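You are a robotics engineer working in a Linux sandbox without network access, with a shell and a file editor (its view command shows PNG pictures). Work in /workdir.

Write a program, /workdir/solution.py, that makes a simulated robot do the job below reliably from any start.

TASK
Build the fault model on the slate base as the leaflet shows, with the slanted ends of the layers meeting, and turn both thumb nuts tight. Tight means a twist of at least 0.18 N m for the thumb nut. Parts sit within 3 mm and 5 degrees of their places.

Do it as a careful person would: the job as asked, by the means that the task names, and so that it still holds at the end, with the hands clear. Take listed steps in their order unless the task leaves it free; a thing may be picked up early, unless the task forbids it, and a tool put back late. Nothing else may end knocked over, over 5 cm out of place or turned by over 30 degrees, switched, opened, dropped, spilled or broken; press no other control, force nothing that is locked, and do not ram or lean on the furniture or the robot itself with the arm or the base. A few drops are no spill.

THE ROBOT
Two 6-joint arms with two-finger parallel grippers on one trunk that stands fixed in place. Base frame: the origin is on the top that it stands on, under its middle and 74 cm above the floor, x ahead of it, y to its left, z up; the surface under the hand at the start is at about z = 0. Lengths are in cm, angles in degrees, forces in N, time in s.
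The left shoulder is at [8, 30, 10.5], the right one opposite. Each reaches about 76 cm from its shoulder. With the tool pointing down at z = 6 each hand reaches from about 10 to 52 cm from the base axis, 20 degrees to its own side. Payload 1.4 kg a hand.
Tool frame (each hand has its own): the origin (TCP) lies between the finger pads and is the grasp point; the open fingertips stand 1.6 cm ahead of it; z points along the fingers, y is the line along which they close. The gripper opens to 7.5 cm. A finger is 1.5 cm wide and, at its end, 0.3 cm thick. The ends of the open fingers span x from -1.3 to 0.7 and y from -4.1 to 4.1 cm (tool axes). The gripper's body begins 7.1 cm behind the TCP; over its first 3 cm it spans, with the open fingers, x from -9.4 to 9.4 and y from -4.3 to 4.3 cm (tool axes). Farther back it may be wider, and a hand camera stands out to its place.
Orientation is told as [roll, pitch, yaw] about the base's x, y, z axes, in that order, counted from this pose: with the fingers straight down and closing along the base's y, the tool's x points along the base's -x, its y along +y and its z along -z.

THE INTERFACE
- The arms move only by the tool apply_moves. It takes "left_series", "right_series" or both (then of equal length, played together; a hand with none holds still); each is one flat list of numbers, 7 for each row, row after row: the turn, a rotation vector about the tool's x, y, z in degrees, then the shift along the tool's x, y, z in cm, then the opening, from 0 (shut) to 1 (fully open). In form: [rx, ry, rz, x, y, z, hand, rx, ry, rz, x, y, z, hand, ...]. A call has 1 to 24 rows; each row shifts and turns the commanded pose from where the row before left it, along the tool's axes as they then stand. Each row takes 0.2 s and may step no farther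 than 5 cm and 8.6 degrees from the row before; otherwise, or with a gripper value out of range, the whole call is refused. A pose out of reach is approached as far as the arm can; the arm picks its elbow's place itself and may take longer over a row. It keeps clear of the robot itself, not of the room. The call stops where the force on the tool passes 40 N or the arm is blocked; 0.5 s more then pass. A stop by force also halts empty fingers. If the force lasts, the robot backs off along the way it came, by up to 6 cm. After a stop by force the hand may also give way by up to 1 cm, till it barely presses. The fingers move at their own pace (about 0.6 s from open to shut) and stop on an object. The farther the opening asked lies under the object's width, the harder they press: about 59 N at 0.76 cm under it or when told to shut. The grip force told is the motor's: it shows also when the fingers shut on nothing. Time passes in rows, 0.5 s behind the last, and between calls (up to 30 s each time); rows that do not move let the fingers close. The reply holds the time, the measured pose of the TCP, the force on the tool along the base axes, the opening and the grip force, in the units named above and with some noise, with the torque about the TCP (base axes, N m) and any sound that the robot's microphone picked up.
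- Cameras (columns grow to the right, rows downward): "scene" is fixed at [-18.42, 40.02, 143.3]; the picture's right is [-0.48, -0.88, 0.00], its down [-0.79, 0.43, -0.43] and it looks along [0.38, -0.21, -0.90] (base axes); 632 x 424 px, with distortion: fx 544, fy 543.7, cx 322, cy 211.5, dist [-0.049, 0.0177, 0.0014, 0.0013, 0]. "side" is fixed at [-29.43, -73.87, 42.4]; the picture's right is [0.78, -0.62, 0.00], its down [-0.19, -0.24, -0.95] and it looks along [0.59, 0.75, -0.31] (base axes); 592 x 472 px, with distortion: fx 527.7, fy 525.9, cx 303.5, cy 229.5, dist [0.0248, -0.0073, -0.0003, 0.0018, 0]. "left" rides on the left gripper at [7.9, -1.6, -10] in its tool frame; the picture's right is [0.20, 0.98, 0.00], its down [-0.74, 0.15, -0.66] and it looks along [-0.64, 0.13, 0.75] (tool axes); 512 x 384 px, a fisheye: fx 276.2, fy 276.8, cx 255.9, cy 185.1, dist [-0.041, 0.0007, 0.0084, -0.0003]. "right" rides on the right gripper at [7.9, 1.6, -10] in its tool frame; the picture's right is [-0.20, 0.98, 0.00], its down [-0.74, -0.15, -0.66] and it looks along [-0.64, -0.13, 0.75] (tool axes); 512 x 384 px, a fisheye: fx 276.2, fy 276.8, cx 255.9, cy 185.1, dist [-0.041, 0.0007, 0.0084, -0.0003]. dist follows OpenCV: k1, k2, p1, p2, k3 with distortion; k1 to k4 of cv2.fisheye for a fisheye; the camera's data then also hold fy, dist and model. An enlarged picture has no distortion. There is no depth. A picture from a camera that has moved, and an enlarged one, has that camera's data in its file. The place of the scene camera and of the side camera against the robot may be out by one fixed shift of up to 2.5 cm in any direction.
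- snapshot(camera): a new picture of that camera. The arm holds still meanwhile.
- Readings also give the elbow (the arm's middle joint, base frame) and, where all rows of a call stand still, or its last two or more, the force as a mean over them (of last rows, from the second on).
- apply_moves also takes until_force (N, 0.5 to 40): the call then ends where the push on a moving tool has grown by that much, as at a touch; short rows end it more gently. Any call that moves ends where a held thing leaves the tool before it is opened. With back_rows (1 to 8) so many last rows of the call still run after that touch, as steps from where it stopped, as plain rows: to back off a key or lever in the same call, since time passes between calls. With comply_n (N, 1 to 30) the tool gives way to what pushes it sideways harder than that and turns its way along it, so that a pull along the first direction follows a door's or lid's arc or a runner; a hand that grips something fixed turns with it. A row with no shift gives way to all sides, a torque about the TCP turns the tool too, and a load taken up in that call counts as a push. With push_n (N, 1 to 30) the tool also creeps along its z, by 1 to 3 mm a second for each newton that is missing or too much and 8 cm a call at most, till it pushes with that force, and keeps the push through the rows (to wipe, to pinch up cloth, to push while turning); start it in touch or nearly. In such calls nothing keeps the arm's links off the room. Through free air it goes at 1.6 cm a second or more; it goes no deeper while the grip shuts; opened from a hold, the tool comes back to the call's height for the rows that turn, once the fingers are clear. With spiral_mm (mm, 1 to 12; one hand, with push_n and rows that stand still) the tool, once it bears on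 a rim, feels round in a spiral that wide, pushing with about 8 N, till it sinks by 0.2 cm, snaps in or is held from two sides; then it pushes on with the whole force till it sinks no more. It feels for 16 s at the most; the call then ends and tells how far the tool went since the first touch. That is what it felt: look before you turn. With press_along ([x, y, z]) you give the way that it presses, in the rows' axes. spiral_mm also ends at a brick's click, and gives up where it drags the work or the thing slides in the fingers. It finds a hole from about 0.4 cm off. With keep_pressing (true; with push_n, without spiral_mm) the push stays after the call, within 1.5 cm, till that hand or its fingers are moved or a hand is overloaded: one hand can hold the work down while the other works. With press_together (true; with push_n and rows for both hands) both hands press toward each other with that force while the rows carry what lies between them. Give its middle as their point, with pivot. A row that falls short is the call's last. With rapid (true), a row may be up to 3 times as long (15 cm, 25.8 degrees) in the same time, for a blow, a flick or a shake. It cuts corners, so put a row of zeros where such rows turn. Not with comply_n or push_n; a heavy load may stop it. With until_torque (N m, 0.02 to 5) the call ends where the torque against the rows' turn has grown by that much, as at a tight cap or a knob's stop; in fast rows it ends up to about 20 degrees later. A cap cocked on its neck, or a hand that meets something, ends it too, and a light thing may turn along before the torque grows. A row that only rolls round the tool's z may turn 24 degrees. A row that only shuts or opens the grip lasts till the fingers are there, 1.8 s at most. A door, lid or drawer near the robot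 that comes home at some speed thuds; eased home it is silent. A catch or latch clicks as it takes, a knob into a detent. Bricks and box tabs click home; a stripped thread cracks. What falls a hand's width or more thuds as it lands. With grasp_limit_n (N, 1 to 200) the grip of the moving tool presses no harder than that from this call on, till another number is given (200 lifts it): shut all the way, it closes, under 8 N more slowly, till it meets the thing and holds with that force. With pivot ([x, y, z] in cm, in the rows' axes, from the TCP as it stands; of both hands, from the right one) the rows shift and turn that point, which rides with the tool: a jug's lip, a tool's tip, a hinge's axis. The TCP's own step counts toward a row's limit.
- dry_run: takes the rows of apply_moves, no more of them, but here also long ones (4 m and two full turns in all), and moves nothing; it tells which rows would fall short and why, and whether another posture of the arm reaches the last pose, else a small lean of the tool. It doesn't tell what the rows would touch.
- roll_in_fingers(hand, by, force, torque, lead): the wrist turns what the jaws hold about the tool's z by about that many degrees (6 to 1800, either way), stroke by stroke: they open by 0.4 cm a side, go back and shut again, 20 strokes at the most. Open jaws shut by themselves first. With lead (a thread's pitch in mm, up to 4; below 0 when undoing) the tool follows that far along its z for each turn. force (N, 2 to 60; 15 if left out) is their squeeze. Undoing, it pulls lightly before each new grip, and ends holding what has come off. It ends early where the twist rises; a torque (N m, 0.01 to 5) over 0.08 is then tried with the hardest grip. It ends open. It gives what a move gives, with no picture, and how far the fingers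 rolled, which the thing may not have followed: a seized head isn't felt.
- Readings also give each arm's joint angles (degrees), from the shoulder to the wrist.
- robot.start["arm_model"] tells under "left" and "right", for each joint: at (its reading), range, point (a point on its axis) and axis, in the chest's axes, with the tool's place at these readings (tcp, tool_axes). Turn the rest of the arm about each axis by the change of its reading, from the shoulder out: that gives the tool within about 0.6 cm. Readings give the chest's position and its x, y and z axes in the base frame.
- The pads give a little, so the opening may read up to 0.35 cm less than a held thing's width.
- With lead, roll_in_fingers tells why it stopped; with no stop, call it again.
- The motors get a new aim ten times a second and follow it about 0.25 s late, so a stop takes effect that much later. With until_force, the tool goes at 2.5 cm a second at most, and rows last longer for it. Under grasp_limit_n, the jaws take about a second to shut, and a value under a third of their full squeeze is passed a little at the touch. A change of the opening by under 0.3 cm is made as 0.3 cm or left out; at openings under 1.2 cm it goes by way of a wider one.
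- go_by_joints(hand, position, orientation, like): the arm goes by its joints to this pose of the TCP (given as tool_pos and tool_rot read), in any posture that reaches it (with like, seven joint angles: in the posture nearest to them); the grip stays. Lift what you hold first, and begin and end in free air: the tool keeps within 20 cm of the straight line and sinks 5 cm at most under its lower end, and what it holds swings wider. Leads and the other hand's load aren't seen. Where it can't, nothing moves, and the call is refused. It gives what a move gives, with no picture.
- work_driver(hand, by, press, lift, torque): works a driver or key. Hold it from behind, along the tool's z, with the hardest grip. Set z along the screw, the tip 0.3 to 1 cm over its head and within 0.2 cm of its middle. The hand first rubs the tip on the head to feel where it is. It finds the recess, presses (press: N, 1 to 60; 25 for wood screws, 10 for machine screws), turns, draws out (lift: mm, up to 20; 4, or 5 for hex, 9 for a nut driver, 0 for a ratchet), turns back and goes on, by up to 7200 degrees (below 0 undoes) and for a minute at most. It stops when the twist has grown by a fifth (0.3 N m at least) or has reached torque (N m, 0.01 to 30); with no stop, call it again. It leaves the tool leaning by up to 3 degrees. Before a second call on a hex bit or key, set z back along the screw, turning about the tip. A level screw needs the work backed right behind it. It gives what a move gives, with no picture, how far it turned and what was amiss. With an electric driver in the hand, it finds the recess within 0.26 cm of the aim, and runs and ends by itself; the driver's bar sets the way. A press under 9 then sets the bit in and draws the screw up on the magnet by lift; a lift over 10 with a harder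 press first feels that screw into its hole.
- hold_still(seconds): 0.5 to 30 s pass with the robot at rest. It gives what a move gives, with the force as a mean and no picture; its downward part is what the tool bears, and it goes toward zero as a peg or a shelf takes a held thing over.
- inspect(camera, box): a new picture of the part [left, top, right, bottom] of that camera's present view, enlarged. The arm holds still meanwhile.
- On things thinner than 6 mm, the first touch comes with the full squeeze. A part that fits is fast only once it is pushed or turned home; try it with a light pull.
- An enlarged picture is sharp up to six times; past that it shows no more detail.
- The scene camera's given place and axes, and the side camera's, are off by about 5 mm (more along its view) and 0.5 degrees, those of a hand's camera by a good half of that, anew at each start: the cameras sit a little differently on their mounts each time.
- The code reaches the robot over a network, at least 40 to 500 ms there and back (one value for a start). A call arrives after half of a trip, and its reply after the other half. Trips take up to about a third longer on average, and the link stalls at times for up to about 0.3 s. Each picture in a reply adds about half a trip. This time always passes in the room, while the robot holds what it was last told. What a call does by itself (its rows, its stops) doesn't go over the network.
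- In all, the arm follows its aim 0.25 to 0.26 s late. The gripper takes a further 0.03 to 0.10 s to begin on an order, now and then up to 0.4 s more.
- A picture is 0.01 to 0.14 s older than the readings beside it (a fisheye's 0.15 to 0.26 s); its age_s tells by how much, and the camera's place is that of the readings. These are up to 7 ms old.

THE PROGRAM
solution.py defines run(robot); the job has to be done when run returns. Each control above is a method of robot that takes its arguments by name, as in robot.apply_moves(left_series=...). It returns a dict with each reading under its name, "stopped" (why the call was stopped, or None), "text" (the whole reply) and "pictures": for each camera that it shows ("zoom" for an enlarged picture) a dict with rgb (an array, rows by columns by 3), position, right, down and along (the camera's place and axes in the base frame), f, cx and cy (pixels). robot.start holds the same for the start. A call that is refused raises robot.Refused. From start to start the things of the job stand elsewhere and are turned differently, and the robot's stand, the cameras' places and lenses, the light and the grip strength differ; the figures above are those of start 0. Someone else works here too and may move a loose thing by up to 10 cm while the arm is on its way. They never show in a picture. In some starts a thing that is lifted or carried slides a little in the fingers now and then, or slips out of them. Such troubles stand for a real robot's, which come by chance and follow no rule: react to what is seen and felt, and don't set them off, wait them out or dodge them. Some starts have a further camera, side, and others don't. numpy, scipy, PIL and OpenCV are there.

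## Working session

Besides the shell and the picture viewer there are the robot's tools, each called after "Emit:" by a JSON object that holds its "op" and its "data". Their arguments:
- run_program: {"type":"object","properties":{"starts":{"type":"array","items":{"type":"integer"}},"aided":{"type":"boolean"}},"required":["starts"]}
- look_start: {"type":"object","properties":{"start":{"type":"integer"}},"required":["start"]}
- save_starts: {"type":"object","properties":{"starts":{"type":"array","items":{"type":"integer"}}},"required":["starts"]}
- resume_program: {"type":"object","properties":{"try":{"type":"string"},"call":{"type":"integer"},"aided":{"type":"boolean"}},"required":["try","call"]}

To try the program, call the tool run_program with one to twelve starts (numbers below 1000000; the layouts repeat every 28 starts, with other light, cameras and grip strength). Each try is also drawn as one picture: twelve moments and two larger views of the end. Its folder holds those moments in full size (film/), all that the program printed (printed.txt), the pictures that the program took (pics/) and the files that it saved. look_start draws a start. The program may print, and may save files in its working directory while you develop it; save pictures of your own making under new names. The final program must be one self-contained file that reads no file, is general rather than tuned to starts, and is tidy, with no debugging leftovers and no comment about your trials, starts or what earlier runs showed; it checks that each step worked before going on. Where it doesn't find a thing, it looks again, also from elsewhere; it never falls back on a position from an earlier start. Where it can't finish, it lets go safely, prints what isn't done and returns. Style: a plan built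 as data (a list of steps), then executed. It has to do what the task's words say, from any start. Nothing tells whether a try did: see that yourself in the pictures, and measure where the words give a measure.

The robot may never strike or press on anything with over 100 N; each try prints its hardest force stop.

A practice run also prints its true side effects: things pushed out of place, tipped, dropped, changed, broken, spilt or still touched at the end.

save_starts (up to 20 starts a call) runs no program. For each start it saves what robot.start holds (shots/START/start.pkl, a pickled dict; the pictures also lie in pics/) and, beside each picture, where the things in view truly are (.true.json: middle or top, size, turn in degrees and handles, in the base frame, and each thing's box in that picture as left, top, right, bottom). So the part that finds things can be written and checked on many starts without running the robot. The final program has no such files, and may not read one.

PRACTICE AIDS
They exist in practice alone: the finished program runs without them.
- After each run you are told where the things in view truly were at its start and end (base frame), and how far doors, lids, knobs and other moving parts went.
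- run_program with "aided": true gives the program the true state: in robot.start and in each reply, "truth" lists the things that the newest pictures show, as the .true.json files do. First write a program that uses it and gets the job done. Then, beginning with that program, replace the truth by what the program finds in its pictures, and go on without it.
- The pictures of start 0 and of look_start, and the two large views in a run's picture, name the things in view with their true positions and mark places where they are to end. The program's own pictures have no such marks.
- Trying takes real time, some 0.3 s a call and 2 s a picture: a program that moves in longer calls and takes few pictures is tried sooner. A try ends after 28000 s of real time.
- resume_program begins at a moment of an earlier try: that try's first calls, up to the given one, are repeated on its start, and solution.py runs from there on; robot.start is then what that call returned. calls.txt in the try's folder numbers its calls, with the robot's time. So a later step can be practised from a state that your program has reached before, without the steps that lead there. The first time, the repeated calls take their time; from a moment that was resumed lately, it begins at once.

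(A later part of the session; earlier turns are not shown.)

Emit:
{"op": "run_program", "data": {"starts": [196,197,198,199,200,201,202,203,204,205,206,207]}}

```text
start 196: the program ran to its end; ended at 1423 s after 845 calls; force stops 0; side effects: none; picture: runs/042_start196/film.png
truly, at the start (base frame, cm): slate base middle [40.8, 9.0, 6.7], turned 100.0 degrees; pink layer middle [50.7, 48.9, 1.2], turned 72.0 degrees; red layer middle [28.9, -35.6, 0.8], turned -102.0 degrees; black layer middle [38.7, 55.0, 0.7], turned 155.0 degrees; blue layer middle [36.5, -14.4, 0.8], turned -37.0 degrees; cream layer middle [26.2, 29.0, 1.0], turned 100.0 degrees; green layer middle [56.9, -27.1, 0.7], turned 99.0 degrees; red layer middle [39.0, -36.7, 0.8], turned -81.0 degrees; black layer middle [27.3, 44.9, 0.7], turned 4.0 degrees; blue layer middle [10.6, -9.2, 0.8], turned -58.0 degrees; cream layer middle [19.7, 3.1, 1.0], turned 88.0 degrees; yellow layer middle [46.3, -15.7, 1.2], turned -91.0 degrees; green layer middle [43.0, 32.6, 0.7], turned 110.0 degrees; thumb nut middle [25.4, 17.1, 0.7], turned -114.0 degrees; thumb nut middle [15.4, -23.0, 0.7], turned -7.0 degrees; leaflet middle [62.7, 7.4, 13.3], turned -94.0 degrees
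truly, at the end (base frame, cm): slate base middle [40.8, 9.0, 6.7], turned 100.0 degrees; pink layer middle [41.6, 4.9, 3.4], turned 100.0 degrees; red layer middle [41.7, 4.4, 5.4], turned 100.0 degrees; black layer middle [41.6, 4.0, 6.8], turned 100.0 degrees; blue layer middle [41.7, 3.8, 8.3], turned 101.0 degrees; cream layer middle [41.8, 3.5, 10.1], turned 100.0 degrees; green layer middle [41.9, 3.0, 11.7], turned 102.0 degrees; red layer middle [39.7, 15.0, 3.0], turned 100.0 degrees; black layer middle [39.7, 14.8, 4.4], turned 100.0 degrees; blue layer middle [39.8, 14.4, 5.9], turned 100.0 degrees; cream layer middle [40.0, 14.0, 7.7], turned 100.0 degrees; yellow layer middle [40.0, 13.4, 9.9], turned 100.0 degrees; green layer middle [40.0, 13.0, 11.7], turned 100.0 degrees; thumb nut middle [41.7, 3.9, 13.1], turned -109.0 degrees; thumb nut middle [39.9, 14.1, 13.1], turned 89.0 degrees
The fault model is built and both thumb nuts are tight.

start 197: the program ran to its end; ended at 2145 s after 1144 calls; force stops 0; side effects: none; picture: runs/042_start197/film.png
truly, at the start (base frame, cm): slate base middle [39.1, -17.5, 6.7], turned -90.0 degrees; pink layer middle [19.0, -14.1, 1.2], turned 122.0 degrees; red layer middle [18.9, -28.4, 0.8], turned -164.0 degrees; black layer middle [43.7, 25.3, 0.7], turned 101.0 degrees; blue layer middle [24.0, -39.1, 0.8], turned -104.0 degrees; cream layer middle [22.5, 10.1, 1.0], turned -150.0 degrees; green layer middle [22.7, -68.9, 0.7], turned -65.0 degrees; red layer middle [20.4, -56.1, 0.8], turned -69.0 degrees; black layer middle [26.9, 21.8, 0.7], turned 74.0 degrees; blue layer middle [53.6, -50.2, 0.8], turned -108.0 degrees; cream layer middle [52.2, 11.8, 1.0], turned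 -116.0 degrees; yellow layer middle [40.3, -43.7, 1.2], turned -140.0 degrees; green layer middle [41.9, 8.7, 0.7], turned 106.0 degrees; thumb nut middle [11.5, 11.4, 0.7], turned -3.0 degrees; thumb nut middle [10.1, -6.8, 0.7], turned 109.0 degrees; leaflet middle [62.3, -19.9, 13.3], turned -79.0 degrees
truly, at the end (base frame, cm): slate base middle [39.1, -17.5, 6.7], turned -90.0 degrees; pink layer middle [39.0, -13.3, 3.4], turned -90.0 degrees; red layer middle [39.0, -12.7, 5.4], turned -90.0 degrees; black layer middle [39.0, -12.4, 6.9], turned -90.0 degrees; blue layer middle [39.1, -12.1, 8.3], turned -90.0 degrees; cream layer middle [39.1, -11.7, 10.1], turned -90.0 degrees; green layer middle [39.1, -11.2, 11.8], turned -90.0 degrees; red layer middle [39.0, -23.6, 3.0], turned -89.0 degrees; black layer middle [39.1, -23.3, 4.5], turned -88.0 degrees; blue layer middle [39.1, -22.9, 5.9], turned -89.0 degrees; cream layer middle [39.0, -22.4, 7.7], turned -88.0 degrees; yellow layer middle [39.0, -21.9, 9.9], turned -89.0 degrees; green layer middle [41.7, 6.0, 0.7], turned -154.0 degrees; thumb nut middle [11.5, 11.4, 0.7], turned -3.0 degrees; thumb nut middle [10.1, -6.8, 0.7], turned 109.0 degrees; plaster spine middle [26.5, 60.6, 3.0], turned -85.0 degrees
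ot as it seemed
Trouble with the step to put the left red layer on its rods: the left red layer is not as it seemed
Trouble with the step to put the left red layer on its rods: the left red layer is not as it seemed
Trouble with the step to put the left red layer on its rods: the left arm was stopped: stopped in row 8 (left hand): the held thing left the tool; the commanded pose is now the measured one
The left red layer has left the fingers.
Trouble with the step to put the right red layer on its rods: the right red layer lies badly in the fingers
The right red layer has left the fingers.
Trouble with the step to put the right black layer on its rods: the left arm was stopped: stopped in row 4 (left hand): the held thing left the tool; the commanded pose is now the measured one
The right black layer has left the fingers.
Trouble with the step to put the right cream layer on its rods: the right hand is held up
Trouble with the step to put the right cream layer on its rods: the right hand is held up
Trouble with the step to put the right cream layer on its rods: the right hand is held up
Trouble with the step to put the right cream layer on its rods: the right hand is held up
Trouble with the step to put the right cream layer on its rods: the right hand is held up
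Trouble with the step to put the right green layer on its rods: the right hand is held up
Trouble with the step to put the right green layer on its rods: the right hand is held up
Trouble with the step to put the right green layer on its rods: the right hand is held up
Trouble with the step to put the right green layer on its rods: the right hand is held up
Trouble with the step to put the right green layer on its rods: the right hand is held up
Trouble with the step to put the right green layer on its rods: the right hand is held up
Trouble with the step to put the right green layer on its rods: the right hand is held up
Trouble with the step to put the right green layer on its rods: the right hand is held up
Trouble with the step to put the right green layer on its rods: the right hand is held up
Trouble with the step to put the right green layer on its rods: the right hand is held up
Trouble with the step to put the right green layer on its rods: the right hand is held up
Trouble with the step to put the right green layer on its rods: the right hand is held up
Not done: put the right green layer on its rods; screw the left thumb nut tight; screw the right thumb nut tight; take the hands clear.

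start 198: the program ran to its end; ended at 1774 s after 983 calls; force stops 0; side effects: none; picture: runs/042_start198/film.png
truly, at the start (base frame, cm): slate base middle [33.3, -15.6, 6.7], turned -82.0 degrees; pink layer middle [25.7, 23.4, 1.2], turned -118.0 degrees; red layer middle [38.0, -64.9, 0.8], turned 89.0 degrees; black layer middle [46.3, 20.1, 0.7], turned -177.0 degrees; blue layer middle [16.4, -43.9, 0.8], turned 102.0 degrees; cream layer middle [4.5, 12.2, 1.0], turned 163.0 degrees; green layer middle [46.5, -45.0, 0.7], turned -158.0 degrees; red layer middle [26.3, -38.9, 0.8], turned -39.0 degrees; black layer middle [29.7, 5.7, 0.7], turned 19.0 degrees; blue layer middle [30.5, -50.8, 0.8], turned 25.0 degrees; cream layer middle [19.8, -24.5, 1.0], turned 121.0 degrees; yellow layer middle [47.0, -23.0, 1.2], turned -87.0 degrees; green layer middle [43.6, -8.3, 0.7], turned 93.0 degrees; thumb nut middle [40.3, 5.4, 0.7], turned -160.0 degrees; thumb nut middle [15.5, -9.3, 0.7], turned 177.0 degrees; leaflet middle [61.3, -17.4, 13.3], turned -85.0 degrees
truly, at the end (base frame, cm): slate base middle [33.3, -15.6, 6.7], turned -82.0 degrees; pink layer middle [32.8, -11.5, 3.4], turned -82.0 degrees; red layer middle [32.7, -10.9, 5.4], turned -81.0 degrees; black layer middle [32.5, -10.6, 6.8], turned -82.0 degrees; blue layer middle [32.5, -10.3, 8.3], turned -82.0 degrees; cream layer middle [32.5, -9.9, 10.1], turned -82.0 degrees; green layer middle [32.4, -9.5, 11.7], turned -82.0 degrees; red layer middle [34.2, -21.7, 3.0], turned -82.0 degrees; black layer middle [34.1, -21.4, 4.4], turned -82.0 degrees; blue layer middle [34.0, -20.9, 5.9], turned -82.0 degrees; cream layer middle [34.0, -20.6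, 7.7], turned -82.0 degrees; yellow layer middle [33.9, -19.9, 9.9], turned -82.0 degrees; green layer middle [33.8, -19.6, 11.7], turned -82.0 degrees; thumb nut middle [34.0, -20.8, 13.1], turned -131.0 degrees; thumb nut middle [32.6, -10.5, 13.1], turned 126.0 degrees; plaster spine middle [23.8, 61.2, 3.0], turned -84.0 degrees
Trouble with the step to put the left blue layer on its rods: the left blue layer is not as it seemed
Trouble with the step to put the right black layer on its rods: the right arm was stopped: stopped in row 11 (right hand): the held thing left the tool; the commanded pose is now the measured one
The right black layer has left the fingers.
Trouble with the step to screw the left thumb nut tight: the right arm was stopped: stopped in row 4 (right hand): the held thing left the tool; the commanded pose is now the measured one
The thumb nut has left the fingers.
The fault model is built and both thumb nuts are tight.

start 199: the program ran to its end; ended at 450 s after 297 calls; force stops 0; side effects: fm foot coal is still touched; picture: runs/042_start199/film.png
truly, at the start (base frame, cm): slate base middle [36.4, 7.2, 6.7], turned 91.0 degrees; pink layer middle [51.6, 40.2, 1.2], turned 170.0 degrees; red layer middle [24.9, -39.1, 0.8], turned 119.0 degrees; black layer middle [33.6, 36.7, 0.7], turned 164.0 degrees; blue layer middle [22.1, 1.5, 0.8], turned -24.0 degrees; cream layer middle [15.1, 52.5, 1.0], turned -61.0 degrees; green layer middle [43.5, -26.9, 0.7], turned -77.0 degrees; red layer middle [20.5, -11.6, 0.8], turned 107.0 degrees; black layer middle [36.4, 57.4, 0.7], turned -109.0 degrees; blue layer middle [42.8, -13.5, 0.8], turned 85.0 degrees; cream layer middle [47.3, 8.4, 1.0], turned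 81.0 degrees; yellow layer middle [34.5, -17.3, 1.2], turned -82.0 degrees; green layer middle [7.9, 13.2, 0.7], turned -24.0 degrees; thumb nut middle [26.1, 24.8, 0.7], turned -134.0 degrees; thumb nut middle [21.9, -20.1, 0.7], turned -20.0 degrees; leaflet middle [61.9, 7.8, 13.3], turned -90.0 degrees
truly, at the end (base frame, cm): slate base middle [36.4, 7.2, 6.7], turned 91.0 degrees; pink layer middle [36.5, 3.1, 3.4], turned 91.0 degrees; red layer middle [36.5, 2.5, 5.4], turned 90.0 degrees; black layer middle [3.8, 53.4, 12.9], turned -85.0 degrees; blue layer middle [22.1, 1.5, 0.8], turned -24.0 degrees; cream layer middle [15.1, 52.5, 1.0], turned -61.0 degrees; green layer middle [43.5, -26.9, 0.7], turned -77.0 degrees; red layer middle [20.5, -11.6, 0.8], turned 107.0 degrees; black layer middle [36.4, 57.4, 0.7], turned -109.0 degrees; blue layer middle [42.8, -13.5, 0.8], turned 85.0 degrees; cream layer middle [47.3, 8.4, 1.0], turned 81.0 degrees; yellow layer middle [34.5, -17.3, 1.2], turned -82.0 degrees; green layer middle [7.9, 13.2, 0.7], turned -24.0 degrees; thumb nut middle [26.1, 24.8, 0.7], turned -134.0 degrees; thumb nut middle [21.9, -20.1, 0.7], turned -20.0 degrees
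he step to put the left black layer on its rods: there is no place to put the left black layer down
Trouble with the step to put the left black layer on its rods: there is no place to put the left black layer down
Trouble with the step to put the left black layer on its rods: there is no place to put the left black layer down
Trouble with the step to put the left black layer on its rods: there is no place to put the left black layer down
Trouble with the step to put the left black layer on its rods: there is no place to put the left black layer down
Trouble with the step to put the left black layer on its rods: there is no place to put the left black layer down
Trouble with the step to put the left black layer on its rods: there is no place to put the left black layer down
Trouble with the step to put the left black layer on its rods: there is no place to put the left black layer down
Trouble with the step to put the left black layer on its rods: there is no place to put the left black layer down
Trouble with the step to let go: there is no place to put the left black layer down
Trouble with the step to let go: there is no place to put the left black layer down
Trouble with the step to let go: there is no place to put the left black layer down
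Trouble with the step to let go: there is no place to put the left black layer down
Trouble with the step to let go: there is no place to put the left black layer down
Trouble with the step to let go: there is no place to put the left black layer down
Trouble with the step to let go: there is no place to put the left black layer down
Trouble with the step to let go: there is no place to put the left black layer down
Trouble with the step to let go: there is no place to put the left black layer down
Trouble with the step to let go: there is no place to put the left black layer down
Trouble with the step to let go: there is no place to put the left black layer down
Trouble with the step to let go: there is no place to put the left black layer down
Not done: put the left black layer on its rods; put the left blue layer on its rods; put the left cream layer on its rods; put the left green layer on its rods; put the right red layer on its rods; put the right black layer on its rods; put the right blue layer on its rods; put the right cream layer on its rods; put the right yellow layer on its rods; put the right green layer on its rods; screw the left thumb nut tight; screw the right thumb nut tight; take the hands clear.

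start 200: the program ran to its end; ended at 1657 s after 1007 calls; force stops 0; side effects: none; picture: runs/042_start200/film.png
truly, at the start (base frame, cm): slate base middle [40.4, 14.2, 6.7], turned -92.0 degrees; pink layer middle [25.2, 47.0, 1.2], turned 5.0 degrees; red layer middle [32.7, -25.1, 0.8], turned 152.0 degrees; black layer middle [49.4, 61.6, 0.7], turned 162.0 degrees; blue layer middle [26.0, -2.3, 0.8], turned -145.0 degrees; cream layer middle [25.7, 70.8, 1.0], turned -56.0 degrees; green layer middle [39.6, -6.3, 0.7], turned 12.0 degrees; red layer middle [12.2, -7.3, 0.8], turned -161.0 degrees; black layer middle [10.3, 52.2, 0.7], turned 174.0 degrees; blue layer middle [47.7, -22.3, 0.8], turned -9.0 degrees; cream layer middle [24.6, 34.3, 1.0], turned -123.0 degrees; yellow layer middle [25.2, 16.9, 1.2], turned 54.0 degrees; green layer middle [42.1, 46.0, 0.7], turned -92.0 degrees; thumb nut middle [11.4, 46.1, 0.7], turned 84.0 degrees; thumb nut middle [13.4, 8.1, 0.7], turned 39.0 degrees; leaflet middle [58.9, 32.6, 13.3], turned -86.0 degrees
truly, at the end (base frame, cm): slate base middle [40.4, 14.2, 6.7], turned -92.0 degrees; pink layer middle [40.5, 18.3, 3.4], turned -92.0 degrees; red layer middle [40.6, 18.8, 5.4], turned -93.0 degrees; black layer middle [40.6, 19.3, 6.8], turned -92.0 degrees; blue layer middle [40.6, 19.6, 8.3], turned -93.0 degrees; cream layer middle [40.6, 19.9, 10.1], turned -92.0 degrees; green layer middle [40.6, 20.3, 11.7], turned -92.0 degrees; red layer middle [40.1, 8.1, 3.0], turned -92.0 degrees; black layer middle [40.1, 8.4, 4.4], turned -92.0 degrees; blue layer middle [40.2, 8.8, 5.9], turned -92.0 degrees; cream layer middle [40.2, 9.2, 7.7], turned -92.0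 degrees; yellow layer middle [40.3, 9.8, 9.9], turned -92.0 degrees; green layer middle [40.2, 10.1, 11.7], turned -91.0 degrees; thumb nut middle [40.6, 19.4, 13.1], turned -19.0 degrees; thumb nut middle [40.2, 9.0, 13.1], turned 134.0 degrees
The fault model is built and both thumb nuts are tight.

start 201: the program ran to its end; ended at 1459 s after 934 calls; force stops 0; side effects: none; picture: runs/042_start201/film.png
truly, at the start (base frame, cm): slate base middle [37.2, 19.8, 6.7], turned -79.0 degrees; pink layer middle [37.0, 43.3, 1.2], turned -100.0 degrees; red layer middle [24.2, -22.7, 0.8], turned 18.0 degrees; black layer middle [50.1, 67.7, 0.7], turned 170.0 degrees; blue layer middle [14.1, 11.3, 0.8], turned 30.0 degrees; cream layer middle [26.3, 57.2, 1.0], turned 73.0 degrees; green layer middle [47.5, -27.7, 0.7], turned 92.0 degrees; red layer middle [44.2, -17.3, 0.8], turned 7.0 degrees; black layer middle [55.4, 56.6, 0.7], turned -67.0 degrees; blue layer middle [12.4, -10.1, 0.8], turned 50.0 degrees; cream layer middle [16.6, 23.8, 1.0], turned -96.0 degrees; yellow layer middle [45.9, -3.9, 1.2], turned 42.0 degrees; green layer middle [53.2, 33.3, 0.7], turned 88.0 degrees; thumb nut middle [29.1, 45.7, 0.7], turned -40.0 degrees; thumb nut middle [27.2, -9.4, 0.7], turned 91.0 degrees; plaster spine middle [47.2, 97.8, 3.0], turned -97.0 degrees
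truly, at the end (base frame, cm): slate base middle [37.2, 19.8, 6.7], turned -79.0 degrees; pink layer middle [36.5, 23.8, 3.4], turned -79.0 degrees; red layer middle [36.3, 24.4, 5.4], turned -80.0 degrees; black layer middle [36.3, 24.7, 6.8], turned -79.0 degrees; blue layer middle [36.2, 25.0, 8.3], turned -80.0 degrees; cream layer middle [36.2, 25.4, 10.1], turned -79.0 degrees; green layer middle [36.0, 25.8, 11.7], turned -79.0 degrees; red layer middle [38.4, 13.8, 3.0], turned -79.0 degrees; black layer middle [38.3, 14.0, 4.4], turned -80.0 degrees; blue layer middle [38.2, 14.5, 5.9], turned -79.0 degrees; cream layer middle [38.2, 14.9, 7.7], turned -79.0 degrees; yellow layer middle [38.1, 15.5, 9.9], turned -79.0 degrees; green layer middle [38.0, 15.7, 11.7], turned -79.0 degrees; thumb nut middle [36.2, 24.9, 13.1], turned -85.0 degrees; thumb nut middle [38.2, 14.7, 13.1], turned 162.0 degrees
The fault model is built and both thumb nuts are tight.

start 202: the program ran to its end; ended at 1671 s after 1017 calls; force stops 0; side effects: none; picture: runs/042_start202/film.png
truly, at the start (base frame, cm): slate base middle [35.6, 10.3, 6.7], turned -91.0 degrees; pink layer middle [38.4, 33.0, 1.2], turned -12.0 degrees; red layer middle [50.9, -40.9, 0.8], turned 111.0 degrees; black layer middle [51.9, 44.6, 0.7], turned 108.0 degrees; blue layer middle [27.4, -9.4, 0.8], turned 14.0 degrees; cream layer middle [17.7, 48.0, 1.0], turned 20.0 degrees; green layer middle [15.2, -22.5, 0.7], turned -179.0 degrees; red layer middle [51.4, -21.7, 0.8], turned -114.0 degrees; black layer middle [23.4, 35.2, 0.7], turned -161.0 degrees; blue layer middle [32.5, -20.9, 0.8], turned -97.0 degrees; cream layer middle [14.0, 15.6, 1.0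], turned 121.0 degrees; yellow layer middle [21.8, -35.1, 1.2], turned 27.0 degrees; green layer middle [46.6, 20.7, 0.7], turned -89.0 degrees; thumb nut middle [39.9, 40.0, 0.7], turned 16.0 degrees; thumb nut middle [42.7, -10.8, 0.7], turned 176.0 degrees; leaflet middle [60.9, 7.9, 13.3], turned -93.0 degrees
truly, at the end (base frame, cm): slate base middle [35.6, 10.3, 6.7], turned -92.0 degrees; pink layer middle [35.8, 14.3, 3.4], turned -90.0 degrees; red layer middle [35.8, 14.9, 5.4], turned -91.0 degrees; black layer middle [35.7, 15.3, 6.8], turned -92.0 degrees; blue layer middle [35.8, 15.7, 8.3], turned -92.0 degrees; cream layer middle [35.7, 16.0, 10.1], turned -91.0 degrees; green layer middle [35.8, 16.4, 11.7], turned -92.0 degrees; red layer middle [35.5, 4.1, 3.0], turned -92.0 degrees; black layer middle [35.4, 4.5, 4.4], turned -91.0 degrees; blue layer middle [35.5, 4.8, 5.9], turned -90.0 degrees; cream layer middle [35.5, 5.3, 7.7], turned -91.0 degrees; yellow layer middle [35.5, 5.8, 9.9], turned -91.0 degrees; green layer middle [35.5, 6.1, 11.7], turned -91.0 degrees; thumb nut middle [35.8, 15.5, 13.1], turned -56.0 degrees; thumb nut middle [35.5, 5.1, 13.1], turned -165.0 degrees
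Trouble with the step to put the right black layer on its rods: the left arm was stopped: stopped in row 12 (left hand): the held thing left the tool; the commanded pose is now the measured one
The right black layer has left the fingers.
Trouble with the step to put the right cream layer on its rods: the right arm was stopped: stopped in row 4 (right hand): the held thing left the tool; the commanded pose is now the measured one
The right cream layer has left the fingers.
Trouble with the step to put the right green layer on its rods: the left arm was stopped: stopped in row 6 (left hand): the held thing left the tool; the commanded pose is now the measured one
The right green layer has left the fingers.
Trouble with the step to put the right green layer on its rods: the right green layer lies badly in the fingers
Trouble with the step to put the right green layer on its rods: the left arm was stopped: stopped in row 4 (left hand): the held thing left the tool; the commanded pose is now the measured one
The right green layer has left the fingers.
The fault model is built and both thumb nuts are tight.

start 203: the program ran to its end; ended at 1483 s after 910 calls; force stops 0; side effects: none; picture: runs/042_start203/film.png
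truly, at the start (base frame, cm): slate base middle [36.9, -13.8, 6.7], turned -82.0 degrees; pink layer middle [44.4, 10.5, 1.2], turned 16.0 degrees; red layer middle [45.4, -55.2, 0.8], turned -154.0 degrees; black layer middle [52.7, 25.7, 0.7], turned -140.0 degrees; blue layer middle [35.3, -43.3, 0.8], turned -59.0 degrees; cream layer middle [12.6, 8.5, 1.0], turned 20.0 degrees; green layer middle [22.6, -35.7, 0.7], turned 69.0 degrees; red layer middle [47.3, -39.3, 0.8], turned 130.0 degrees; black layer middle [28.4, 34.4, 0.7], turned 9.0 degrees; blue layer middle [22.0, -48.3, 0.8], turned 0.0 degrees; cream layer middle [31.0, 7.5, 1.0], turned 66.0 degrees; yellow layer middle [21.5, -15.7, 1.2], turned 175.0 degrees; green layer middle [20.6, -4.4, 0.7], turned 0.0 degrees; thumb nut middle [10.1, -9.3, 0.7], turned -27.0 degrees; thumb nut middle [50.7, -14.9, 0.7], turned -175.0 degrees; leaflet middle [64.8, -14.5, 13.3], turned -87.0 degrees
truly, at the end (base frame, cm): slate base middle [36.9, -13.8, 6.7], turned -82.0 degrees; pink layer middle [36.3, -9.7, 3.4], turned -82.0 degrees; red layer middle [36.3, -9.2, 5.4], turned -82.0 degrees; black layer middle [36.2, -8.8, 6.8], turned -82.0 degrees; blue layer middle [36.2, -8.5, 8.3], turned -82.0 degrees; cream layer middle [36.1, -8.2, 10.1], turned -82.0 degrees; green layer middle [36.0, -7.7, 11.7], turned -82.0 degrees; red layer middle [37.8, -19.8, 3.0], turned -82.0 degrees; black layer middle [37.7, -19.5, 4.4], turned -82.0 degrees; blue layer middle [37.7, -19.2, 5.9], turned -82.0 degrees; cream layer middle [37.6, -18.8, 7.7], turned -82.0 degrees; yellow layer middle [37.5, -18.1, 9.9], turned -82.0 degrees; green layer middle [37.4, -17.9, 11.7], turned -82.0 degrees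; thumb nut middle [36.2, -8.7, 13.1], turned -10.0 degrees; thumb nut middle [37.6, -19.0, 13.1], turned -179.0 degrees; plaster spine middle [27.6, 64.9, 3.0], turned -84.0 degrees
Trouble with the step to put the left pink layer on its rods: the left pink layer is not as it seemed
The fault model is built and both thumb nuts are tight.

start 204: the program ran to its end; ended at 1456 s after 893 calls; force stops 0; side effects: none; picture: runs/042_start204/film.png
truly, at the start (base frame, cm): slate base middle [36.8, 20.1, 6.7], turned -97.0 degrees; pink layer middle [31.6, 52.8, 1.2], turned -113.0 degrees; red layer middle [30.3, -22.5, 0.8], turned 120.0 degrees; black layer middle [53.5, 56.3, 0.7], turned -124.0 degrees; blue layer middle [59.3, -17.7, 0.8], turned 133.0 degrees; cream layer middle [14.2, 49.3, 1.0], turned -13.0 degrees; green layer middle [9.6, -6.8, 0.7], turned 164.0 degrees; red layer middle [33.5, -4.1, 0.8], turned -82.0 degrees; black layer middle [16.8, 59.5, 0.7], turned -12.0 degrees; blue layer middle [15.4, 3.1, 0.8], turned 24.0 degrees; cream layer middle [20.6, 30.4, 1.0], turned -162.0 degrees; yellow layer middle [44.0, -4.0, 1.2], turned -98.0 degrees; green layer middle [41.3, 43.7, 0.7], turned 82.0 degrees; thumb nut middle [23.0, 15.3, 0.7], turned -77.0 degrees; thumb nut middle [30.3, 39.5, 0.7], turned 125.0 degrees; leaflet middle [63.7, 21.6, 13.3], turned -95.0 degrees
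truly, at the end (base frame, cm): slate base middle [36.8, 20.1, 6.7], turned -97.0 degrees; pink layer middle [37.3, 24.2, 3.4], turned -98.0 degrees; red layer middle [37.4, 24.7, 5.4], turned -97.0 degrees; black layer middle [37.5, 25.1, 6.8], turned -97.0 degrees; blue layer middle [37.5, 25.4, 8.3], turned -98.0 degrees; cream layer middle [37.5, 25.7, 10.1], turned -97.0 degrees; green layer middle [37.5, 26.3, 11.7], turned -98.0 degrees; red layer middle [35.9, 14.0, 3.0], turned -97.0 degrees; black layer middle [35.9, 14.4, 4.4], turned -97.0 degrees; blue layer middle [36.1, 14.7, 5.9], turned -97.0 degrees; cream layer middle [36.2, 15.2, 7.7], turned -97.0 degrees; yellow layer middle [36.1, 15.7, 9.9], turned -97.0 degrees; green layer middle [36.3, 16.0, 11.7], turned -97.0 degrees; thumb nut middle [37.4, 25.2, 13.1], turned -17.0 degrees; thumb nut middle [36.1, 14.9, 13.1], turned 120.0 degrees; binding bar middle [24.1, -93.7, 4.7], turned -93.0 degrees
Trouble with the step to put the left black layer on its rods: the left black layer is not as it seemed
Trouble with the step to put the left black layer on its rods: the left black layer is not as it seemed
The fault model is built and both thumb nuts are tight.

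start 205: the program ran to its end; ended at 921 s after 557 calls; force stops 0; side effects: fm hang coal is still touched; picture: runs/042_start205/film.png
truly, at the start (base frame, cm): slate base middle [39.4, 17.9, 6.7], turned -100.0 degrees; pink layer middle [18.4, 28.7, 1.2], turned -46.0 degrees; red layer middle [19.6, -24.6, 0.8], turned -24.0 degrees; black layer middle [49.8, 65.9, 0.7], turned -26.0 degrees; blue layer middle [13.4, -7.4, 0.8], turned 92.0 degrees; cream layer middle [11.8, 53.6, 1.0], turned -87.0 degrees; green layer middle [29.3, -3.6, 0.7], turned 153.0 degrees; red layer middle [10.4, 13.5, 0.8], turned 138.0 degrees; black layer middle [50.4, 46.9, 0.7], turned 77.0 degrees; blue layer middle [40.5, -14.0, 0.8], turned -46.0 degrees; cream layer middle [26.3, 48.3, 1.0], turned -40.0 degrees; yellow layer middle [57.7, -14.1, 1.2], turned -141.0 degrees; green layer middle [42.0, 49.5, 0.7], turned -111.0 degrees; thumb nut middle [41.3, -1.5, 0.7], turned -23.0 degrees; thumb nut middle [28.3, 16.2, 0.7], turned 20.0 degrees; leaflet middle [61.4, 16.8, 13.3], turned -101.0 degrees
truly, at the end (base frame, cm): slate base middle [39.4, 17.9, 6.7], turned -100.0 degrees; pink layer middle [40.2, 21.8, 3.4], turned -100.0 degrees; red layer middle [40.3, 22.5, 5.4], turned -100.0 degrees; black layer middle [40.4, 22.9, 6.9], turned -101.0 degrees; blue layer middle [40.3, 23.2, 8.3], turned -100.0 degrees; cream layer middle [40.4, 23.4, 10.1], turned -100.0 degrees; green layer middle [40.5, 23.9, 11.8], turned -101.0 degrees; red layer middle [38.3, 11.8, 3.0], turned -100.0 degrees; black layer middle [4.0, 53.4, 12.7], turned 95.0 degrees; blue layer middle [40.5, -14.0, 0.8], turned -46.0 degrees; cream layer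 middle [26.3, 48.3, 1.0], turned -40.0 degrees; yellow layer middle [57.7, -14.1, 1.2], turned -141.0 degrees; green layer middle [42.0, 49.5, 0.7], turned -111.0 degrees; thumb nut middle [41.3, -1.5, 0.7], turned -23.0 degrees; thumb nut middle [28.3, 16.2, 0.7], turned 20.0 degrees; post nut middle [12.7, -91.2, 5.9], turned -96.0 degrees
 the right black layer down
Trouble with the step to put the right black layer on its rods: there is no place to put the right black layer down
Trouble with the step to put the right black layer on its rods: there is no place to put the right black layer down
Trouble with the step to put the right black layer on its rods: there is no place to put the right black layer down
Trouble with the step to put the right black layer on its rods: there is no place to put the right black layer down
Trouble with the step to put the right black layer on its rods: there is no place to put the right black layer down
Trouble with the step to put the right black layer on its rods: there is no place to put the right black layer down
Trouble with the step to put the right black layer on its rods: there is no place to put the right black layer down
Trouble with the step to put the right black layer on its rods: there is no place to put the right black layer down
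Trouble with the step to put the right black layer on its rods: there is no place to put the right black layer down
Trouble with the step to put the right black layer on its rods: there is no place to put the right black layer down
Trouble with the step to let go: there is no place to put the right black layer down
Trouble with the step to let go: there is no place to put the right black layer down
Trouble with the step to let go: there is no place to put the right black layer down
Trouble with the step to let go: there is no place to put the right black layer down
Trouble with the step to let go: there is no place to put the right black layer down
Trouble with the step to let go: there is no place to put the right black layer down
Trouble with the step to let go: there is no place to put the right black layer down
Trouble with the step to let go: there is no place to put the right black layer down
Trouble with the step to let go: there is no place to put the right black layer down
Trouble with the step to let go: there is no place to put the right black layer down
Trouble with the step to let go: there is no place to put the right black layer down
Trouble with the step to let go: there is no place to put the right black layer down
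Not done: put the right black layer on its rods; put the right blue layer on its rods; put the right cream layer on its rods; put the right yellow layer on its rods; put the right green layer on its rods; screw the left thumb nut tight; screw the right thumb nut tight; take the hands clear.

start 206: the program ran to its end; ended at 1451 s after 897 calls; force stops 0; side effects: none; picture: runs/042_start206/film.png
truly, at the start (base frame, cm): slate base middle [33.2, -19.2, 6.7], turned -87.0 degrees; pink layer middle [52.8, 12.7, 1.2], turned 71.0 degrees; red layer middle [26.1, -52.3, 0.8], turned 166.0 degrees; black layer middle [50.8, 29.9, 0.7], turned 38.0 degrees; blue layer middle [42.0, -42.5, 0.8], turned -13.0 degrees; cream layer middle [33.6, 7.3, 1.0], turned 23.0 degrees; green layer middle [53.8, -51.7, 0.7], turned 4.0 degrees; red layer middle [20.0, -32.9, 0.8], turned 46.0 degrees; black layer middle [32.0, 22.1, 0.7], turned -68.0 degrees; blue layer middle [17.2, -43.8, 0.8], turned -165.0 degrees; cream layer middle [16.5, 3.3, 1.0], turned 65.0 degrees; yellow layer middle [21.2, -13.8, 1.2], turned 89.0 degrees; green layer middle [44.4, 3.3, 0.7], turned -86.0 degrees; thumb nut middle [46.9, -32.3, 0.7], turned 85.0 degrees; thumb nut middle [48.3, -21.4, 0.7], turned 146.0 degrees; leaflet middle [64.7, -17.7, 13.3], turned -93.0 degrees
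truly, at the end (base frame, cm): slate base middle [33.2, -19.1, 6.7], turned -87.0 degrees; pink layer middle [33.0, -15.0, 3.4], turned -86.0 degrees; red layer middle [32.9, -14.5, 5.4], turned -87.0 degrees; black layer middle [32.8, -14.1, 6.8], turned -87.0 degrees; blue layer middle [32.9, -13.7, 8.3], turned -87.0 degrees; cream layer middle [32.9, -13.4, 10.1], turned -87.0 degrees; green layer middle [32.8, -12.9, 11.7], turned -87.0 degrees; red layer middle [33.6, -25.2, 3.0], turned -87.0 degrees; black layer middle [33.6, -24.9, 4.4], turned -87.0 degrees; blue layer middle [33.6, -24.5, 5.9], turned -87.0 degrees; cream layer middle [33.5, -24.1, 7.7], turned -87.0 degrees; yellow layer middle [33.4, -23.6, 9.9], turned -87.0 degrees; green layer middle [33.5, -23.2, 11.7], turned -87.0 degrees; thumb nut middle [32.9, -14.0, 13.1], turned 127.0 degrees; thumb nut middle [33.5, -24.3, 13.1], turned 143.0 degrees; plaster spine middle [33.7, 61.7, 3.0], turned -88.0 degrees
Trouble with the step to put the left pink layer on its rods: the left arm was stopped: stopped in row 4 (left hand): the held thing left the tool; the commanded pose is now the measured one
The left pink layer has left the fingers.
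Trouble with the step to put the right green layer on its rods: the right arm was stopped: stopped in row 4 (right hand): the held thing left the tool; the commanded pose is now the measured one
The right green layer has left the fingers.
The fault model is built and both thumb nuts are tight.

start 207: the program ran to its end; ended at 1879 s after 991 calls; force stops 0; side effects: none; picture: runs/042_start207/film.png
truly, at the start (base frame, cm): slate base middle [36.3, 3.2, 6.7], turned -87.0 degrees; pink layer middle [36.1, 30.0, 1.2], turned -89.0 degrees; red layer middle [32.1, -31.1, 0.8], turned 102.0 degrees; black layer middle [35.4, 44.2, 0.7], turned -69.0 degrees; blue layer middle [20.1, -34.7, 0.8], turned 116.0 degrees; cream layer middle [17.8, 37.3, 1.0], turned 133.0 degrees; green layer middle [50.9, -36.6, 0.7], turned 136.0 degrees; red layer middle [17.0, -0.7, 0.8], turned -154.0 degrees; black layer middle [16.4, 18.6, 0.7], turned -94.0 degrees; blue layer middle [34.6, -18.6, 0.8], turned 4.0 degrees; cream layer middle [27.3, 24.3, 1.0], turned -79.0 degrees; yellow layer middle [50.7, -20.3, 1.2], turned -107.0 degrees; green layer middle [44.4, 27.2, 0.7], turned -99.0 degrees; thumb nut middle [7.0, -11.0, 0.7], turned -124.0 degrees; thumb nut middle [25.7, 6.6, 0.7], turned -25.0 degrees; leaflet middle [59.9, 10.4, 13.3], turned -87.0 degrees
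truly, at the end (base frame, cm): slate base middle [36.2, 3.2, 6.7], turned -87.0 degrees; pink layer middle [36.0, 7.2, 3.4], turned -87.0 degrees; red layer middle [36.0, 7.9, 5.4], turned -87.0 degrees; black layer middle [36.0, 8.2, 6.8], turned -88.0 degrees; blue layer middle [36.0, 8.6, 8.3], turned -87.0 degrees; cream layer middle [36.0, 8.9, 10.1], turned -87.0 degrees; green layer middle [35.9, 9.3, 11.7], turned -88.0 degrees; red layer middle [36.5, -2.9, 3.0], turned -88.0 degrees; black layer middle [36.5, -2.6, 4.4], turned -87.0 degrees; blue layer middle [36.4, -2.3, 5.9], turned -88.0 degrees; cream layer middle [36.4, -1.8, 7.7], turned -88.0 degrees; yellow layer middle [36.5, -1.2, 9.9], turned -87.0 degrees; green layer middle [36.4, -1.0, 11.7], turned -87.0 degrees; thumb nut middle [36.5, -2.0, 13.1], turned 85.0 degrees; thumb nut middle [36.0, 8.4, 13.1], turned 10.0 degrees; plaster spine middle [34.3, 83.5, 3.0], turned -89.0 degrees
Trouble with the step to screw the right thumb nut tight: the nut doesn't go onto its rod
The fault model is built and both thumb nuts are tight.
```

```bash
cd /workdir; for s in 197 199 205; do echo == $s; uniq -c runs/042_start$s/printed.txt | cut -c1-200; ls runs/042_start$s | tr '\n' ' '; ls runs/042_start$s/pics | wc -l; done; tail -75 runs/042_start199/calls.txt | cut -c1-120 | head -32
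```

```text
== 197
      1 Trouble with the step to put the left pink layer on its rods: the right arm was stopped: stopped in row 24 (right hand): the held thing left the tool; the commanded pose is now the measured on
      1 The left pink layer has left the fingers.
      4 Trouble with the step to put the left red layer on its rods: the left red layer is not as it seemed
      1 Trouble with the step to put the left red layer on its rods: the left arm was stopped: stopped in row 8 (left hand): the held thing left the tool; the commanded pose is now the measured one
      1 The left red layer has left the fingers.
      1 Trouble with the step to put the right red layer on its rods: the right red layer lies badly in the fingers
      1 The right red layer has left the fingers.
      1 Trouble with the step to put the right black layer on its rods: the left arm was stopped: stopped in row 4 (left hand): the held thing left the tool; the commanded pose is now the measured one
      1 The right black layer has left the fingers.
      5 Trouble with the step to put the right cream layer on its rods: the right hand is held up
     12 Trouble with the step to put the right green layer on its rods: the right hand is held up
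      1 Not done: put the right green layer on its rods; screw the left thumb nut tight; screw the right thumb nut tight; take the hands clear.
calls.txt film film.png pics printed.txt solution.py 498
== 199
      1 Trouble with the step to put the left black layer on its rods: the place for the left black layer is no longer free
     11 Trouble with the step to put the left black layer on its rods: there is no place to put the left black layer down
     12 Trouble with the step to let go: there is no place to put the left black layer down
      1 Not done: put the left black layer on its rods; put the left blue layer on its rods; put the left cream layer on its rods; put the left green layer on its rods; put the right red layer on its 
calls.txt film film.png pics printed.txt solution.py 212
== 205
      1 Trouble with the step to put the left pink layer on its rods: the left pink layer is not as it seemed
      1 Trouble with the step to put the right black layer on its rods: the place for the right black layer is no longer free
     11 Trouble with the step to put the right black layer on its rods: there is no place to put the right black layer down
     12 Trouble with the step to let go: there is no place to put the right black layer down
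      1 Not done: put the right black layer on its rods; put the right blue layer on its rods; put the right cream layer on its rods; put the right yellow layer on its rods; put the right green layer 
calls.txt film film.png pics printed.txt solution.py 302
223 343.9 s snapshot
224 345.2 s hold_still
225 345.3 s snapshot
226 349.7 s hold_still
227 349.8 s snapshot
228 351.1 s hold_still
229 351.2 s snapshot
230 355.5 s hold_still
231 355.6 s snapshot
232 356.9 s hold_still
233 357.0 s snapshot
234 361.2 s hold_still
235 361.3 s snapshot
236 362.6 s hold_still
237 362.7 s snapshot
238 367.3 s hold_still
239 367.4 s snapshot
240 368.8 s hold_still
241 368.9 s snapshot
242 373.4 s hold_still
243 373.5 s snapshot
244 374.8 s hold_still
245 374.9 s snapshot
246 379.4 s hold_still
247 379.6 s snapshot
248 380.9 s hold_still
249 381.0 s snapshot
250 385.3 s hold_still
251 385.4 s snapshot
252 386.7 s hold_still
253 386.8 s snapshot
254 391.1 s hold_still
```

```bash
cd /workdir && tail -42 runs/042_start197/calls.txt | cut -c1-100 | awk '{printf "%s %s %s %s %s| ", $1,$2,$4,$5,$6}'; ls runs/042_start197/pics | tail -24 | tr '\n' ' '; cat mont.py
```

```text
1103 2047.8 snapshot  | 1104 2049.4 apply_moves  | 1105 2050.5 apply_moves  | 1106 2051.6 apply_moves  | 1107 2052.9 apply_moves  | 1108 2054.6 apply_moves  | 1109 2059.9 apply_moves  | 1110 2065.9 apply_moves  | 1111 2068.0 apply_moves  | 1112 2069.3 hold_still  | 1113 2069.7 snapshot  | 1114 2071.2 apply_moves  | 1115 2072.8 apply_moves  | 1116 2074.6 hold_still  | 1117 2076.1 apply_moves  | 1118 2082.0 apply_moves  | 1119 2087.1 apply_moves  | 1120 2087.5 snapshot  | 1121 2088.2 snapshot  | 1122 2094.6 apply_moves  | 1123 2096.7 apply_moves  | 1124 2098.1 hold_still  | 1125 2098.4 snapshot  | 1126 2099.8 apply_moves  |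 1127 2101.5 apply_moves  | 1128 2103.5 hold_still  | 1129 2104.9 apply_moves  | 1130 2110.9 apply_moves  | 1131 2115.5 apply_moves  | 1132 2115.8 snapshot  | 1133 2116.5 snapshot  | 1134 2122.9 apply_moves  | 1135 2124.8 apply_moves  | 1136 2126.2 hold_still  | 1137 2126.6 snapshot  | 1138 2128.1 apply_moves  | 1139 2129.8 apply_moves  | 1140 2131.6 hold_still  | 1141 2133.2 apply_moves  | 1142 2139.2 apply_moves  | 1143 2144.4 apply_moves  | 1144 2144.7 snapshot  | 933_right.json 933_right.png 947_right.json 947_right.png 948_scene.json 948_scene.png 951_right.json 951_right.png 960_right.json 960_right.png 964_right.json 964_right.png 980_right.json 980_right.png 981_scene.json 981_scene.png 987_left.json 987_left.png 995_left.json 995_left.png 998_left.json 998_left.png 999_scene.json 999_scene.png import sys
from PIL import Image
def mont(files,out,cols=2,scale=1.0):
    ims=[Image.open(f).convert('RGB') for f in files]
    ims=[i.resize((int(i.width*scale),int(i.height*scale)),Image.LANCZOS) for i in ims]
    w=max(i.width for i in ims);h=max(i.height for i in ims)
    rows=(len(ims)+cols-1)//cols
    M=Image.new('RGB',(w*cols,h*rows))
    for k,i in enumerate(ims): M.paste(i,((k%cols)*w,(k//cols)*h))
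    M.save(out)
if __name__=='__main__':
    mont(sys.argv[4:],sys.argv[1],int(sys.argv[2]),float(sys.argv[3]))
```

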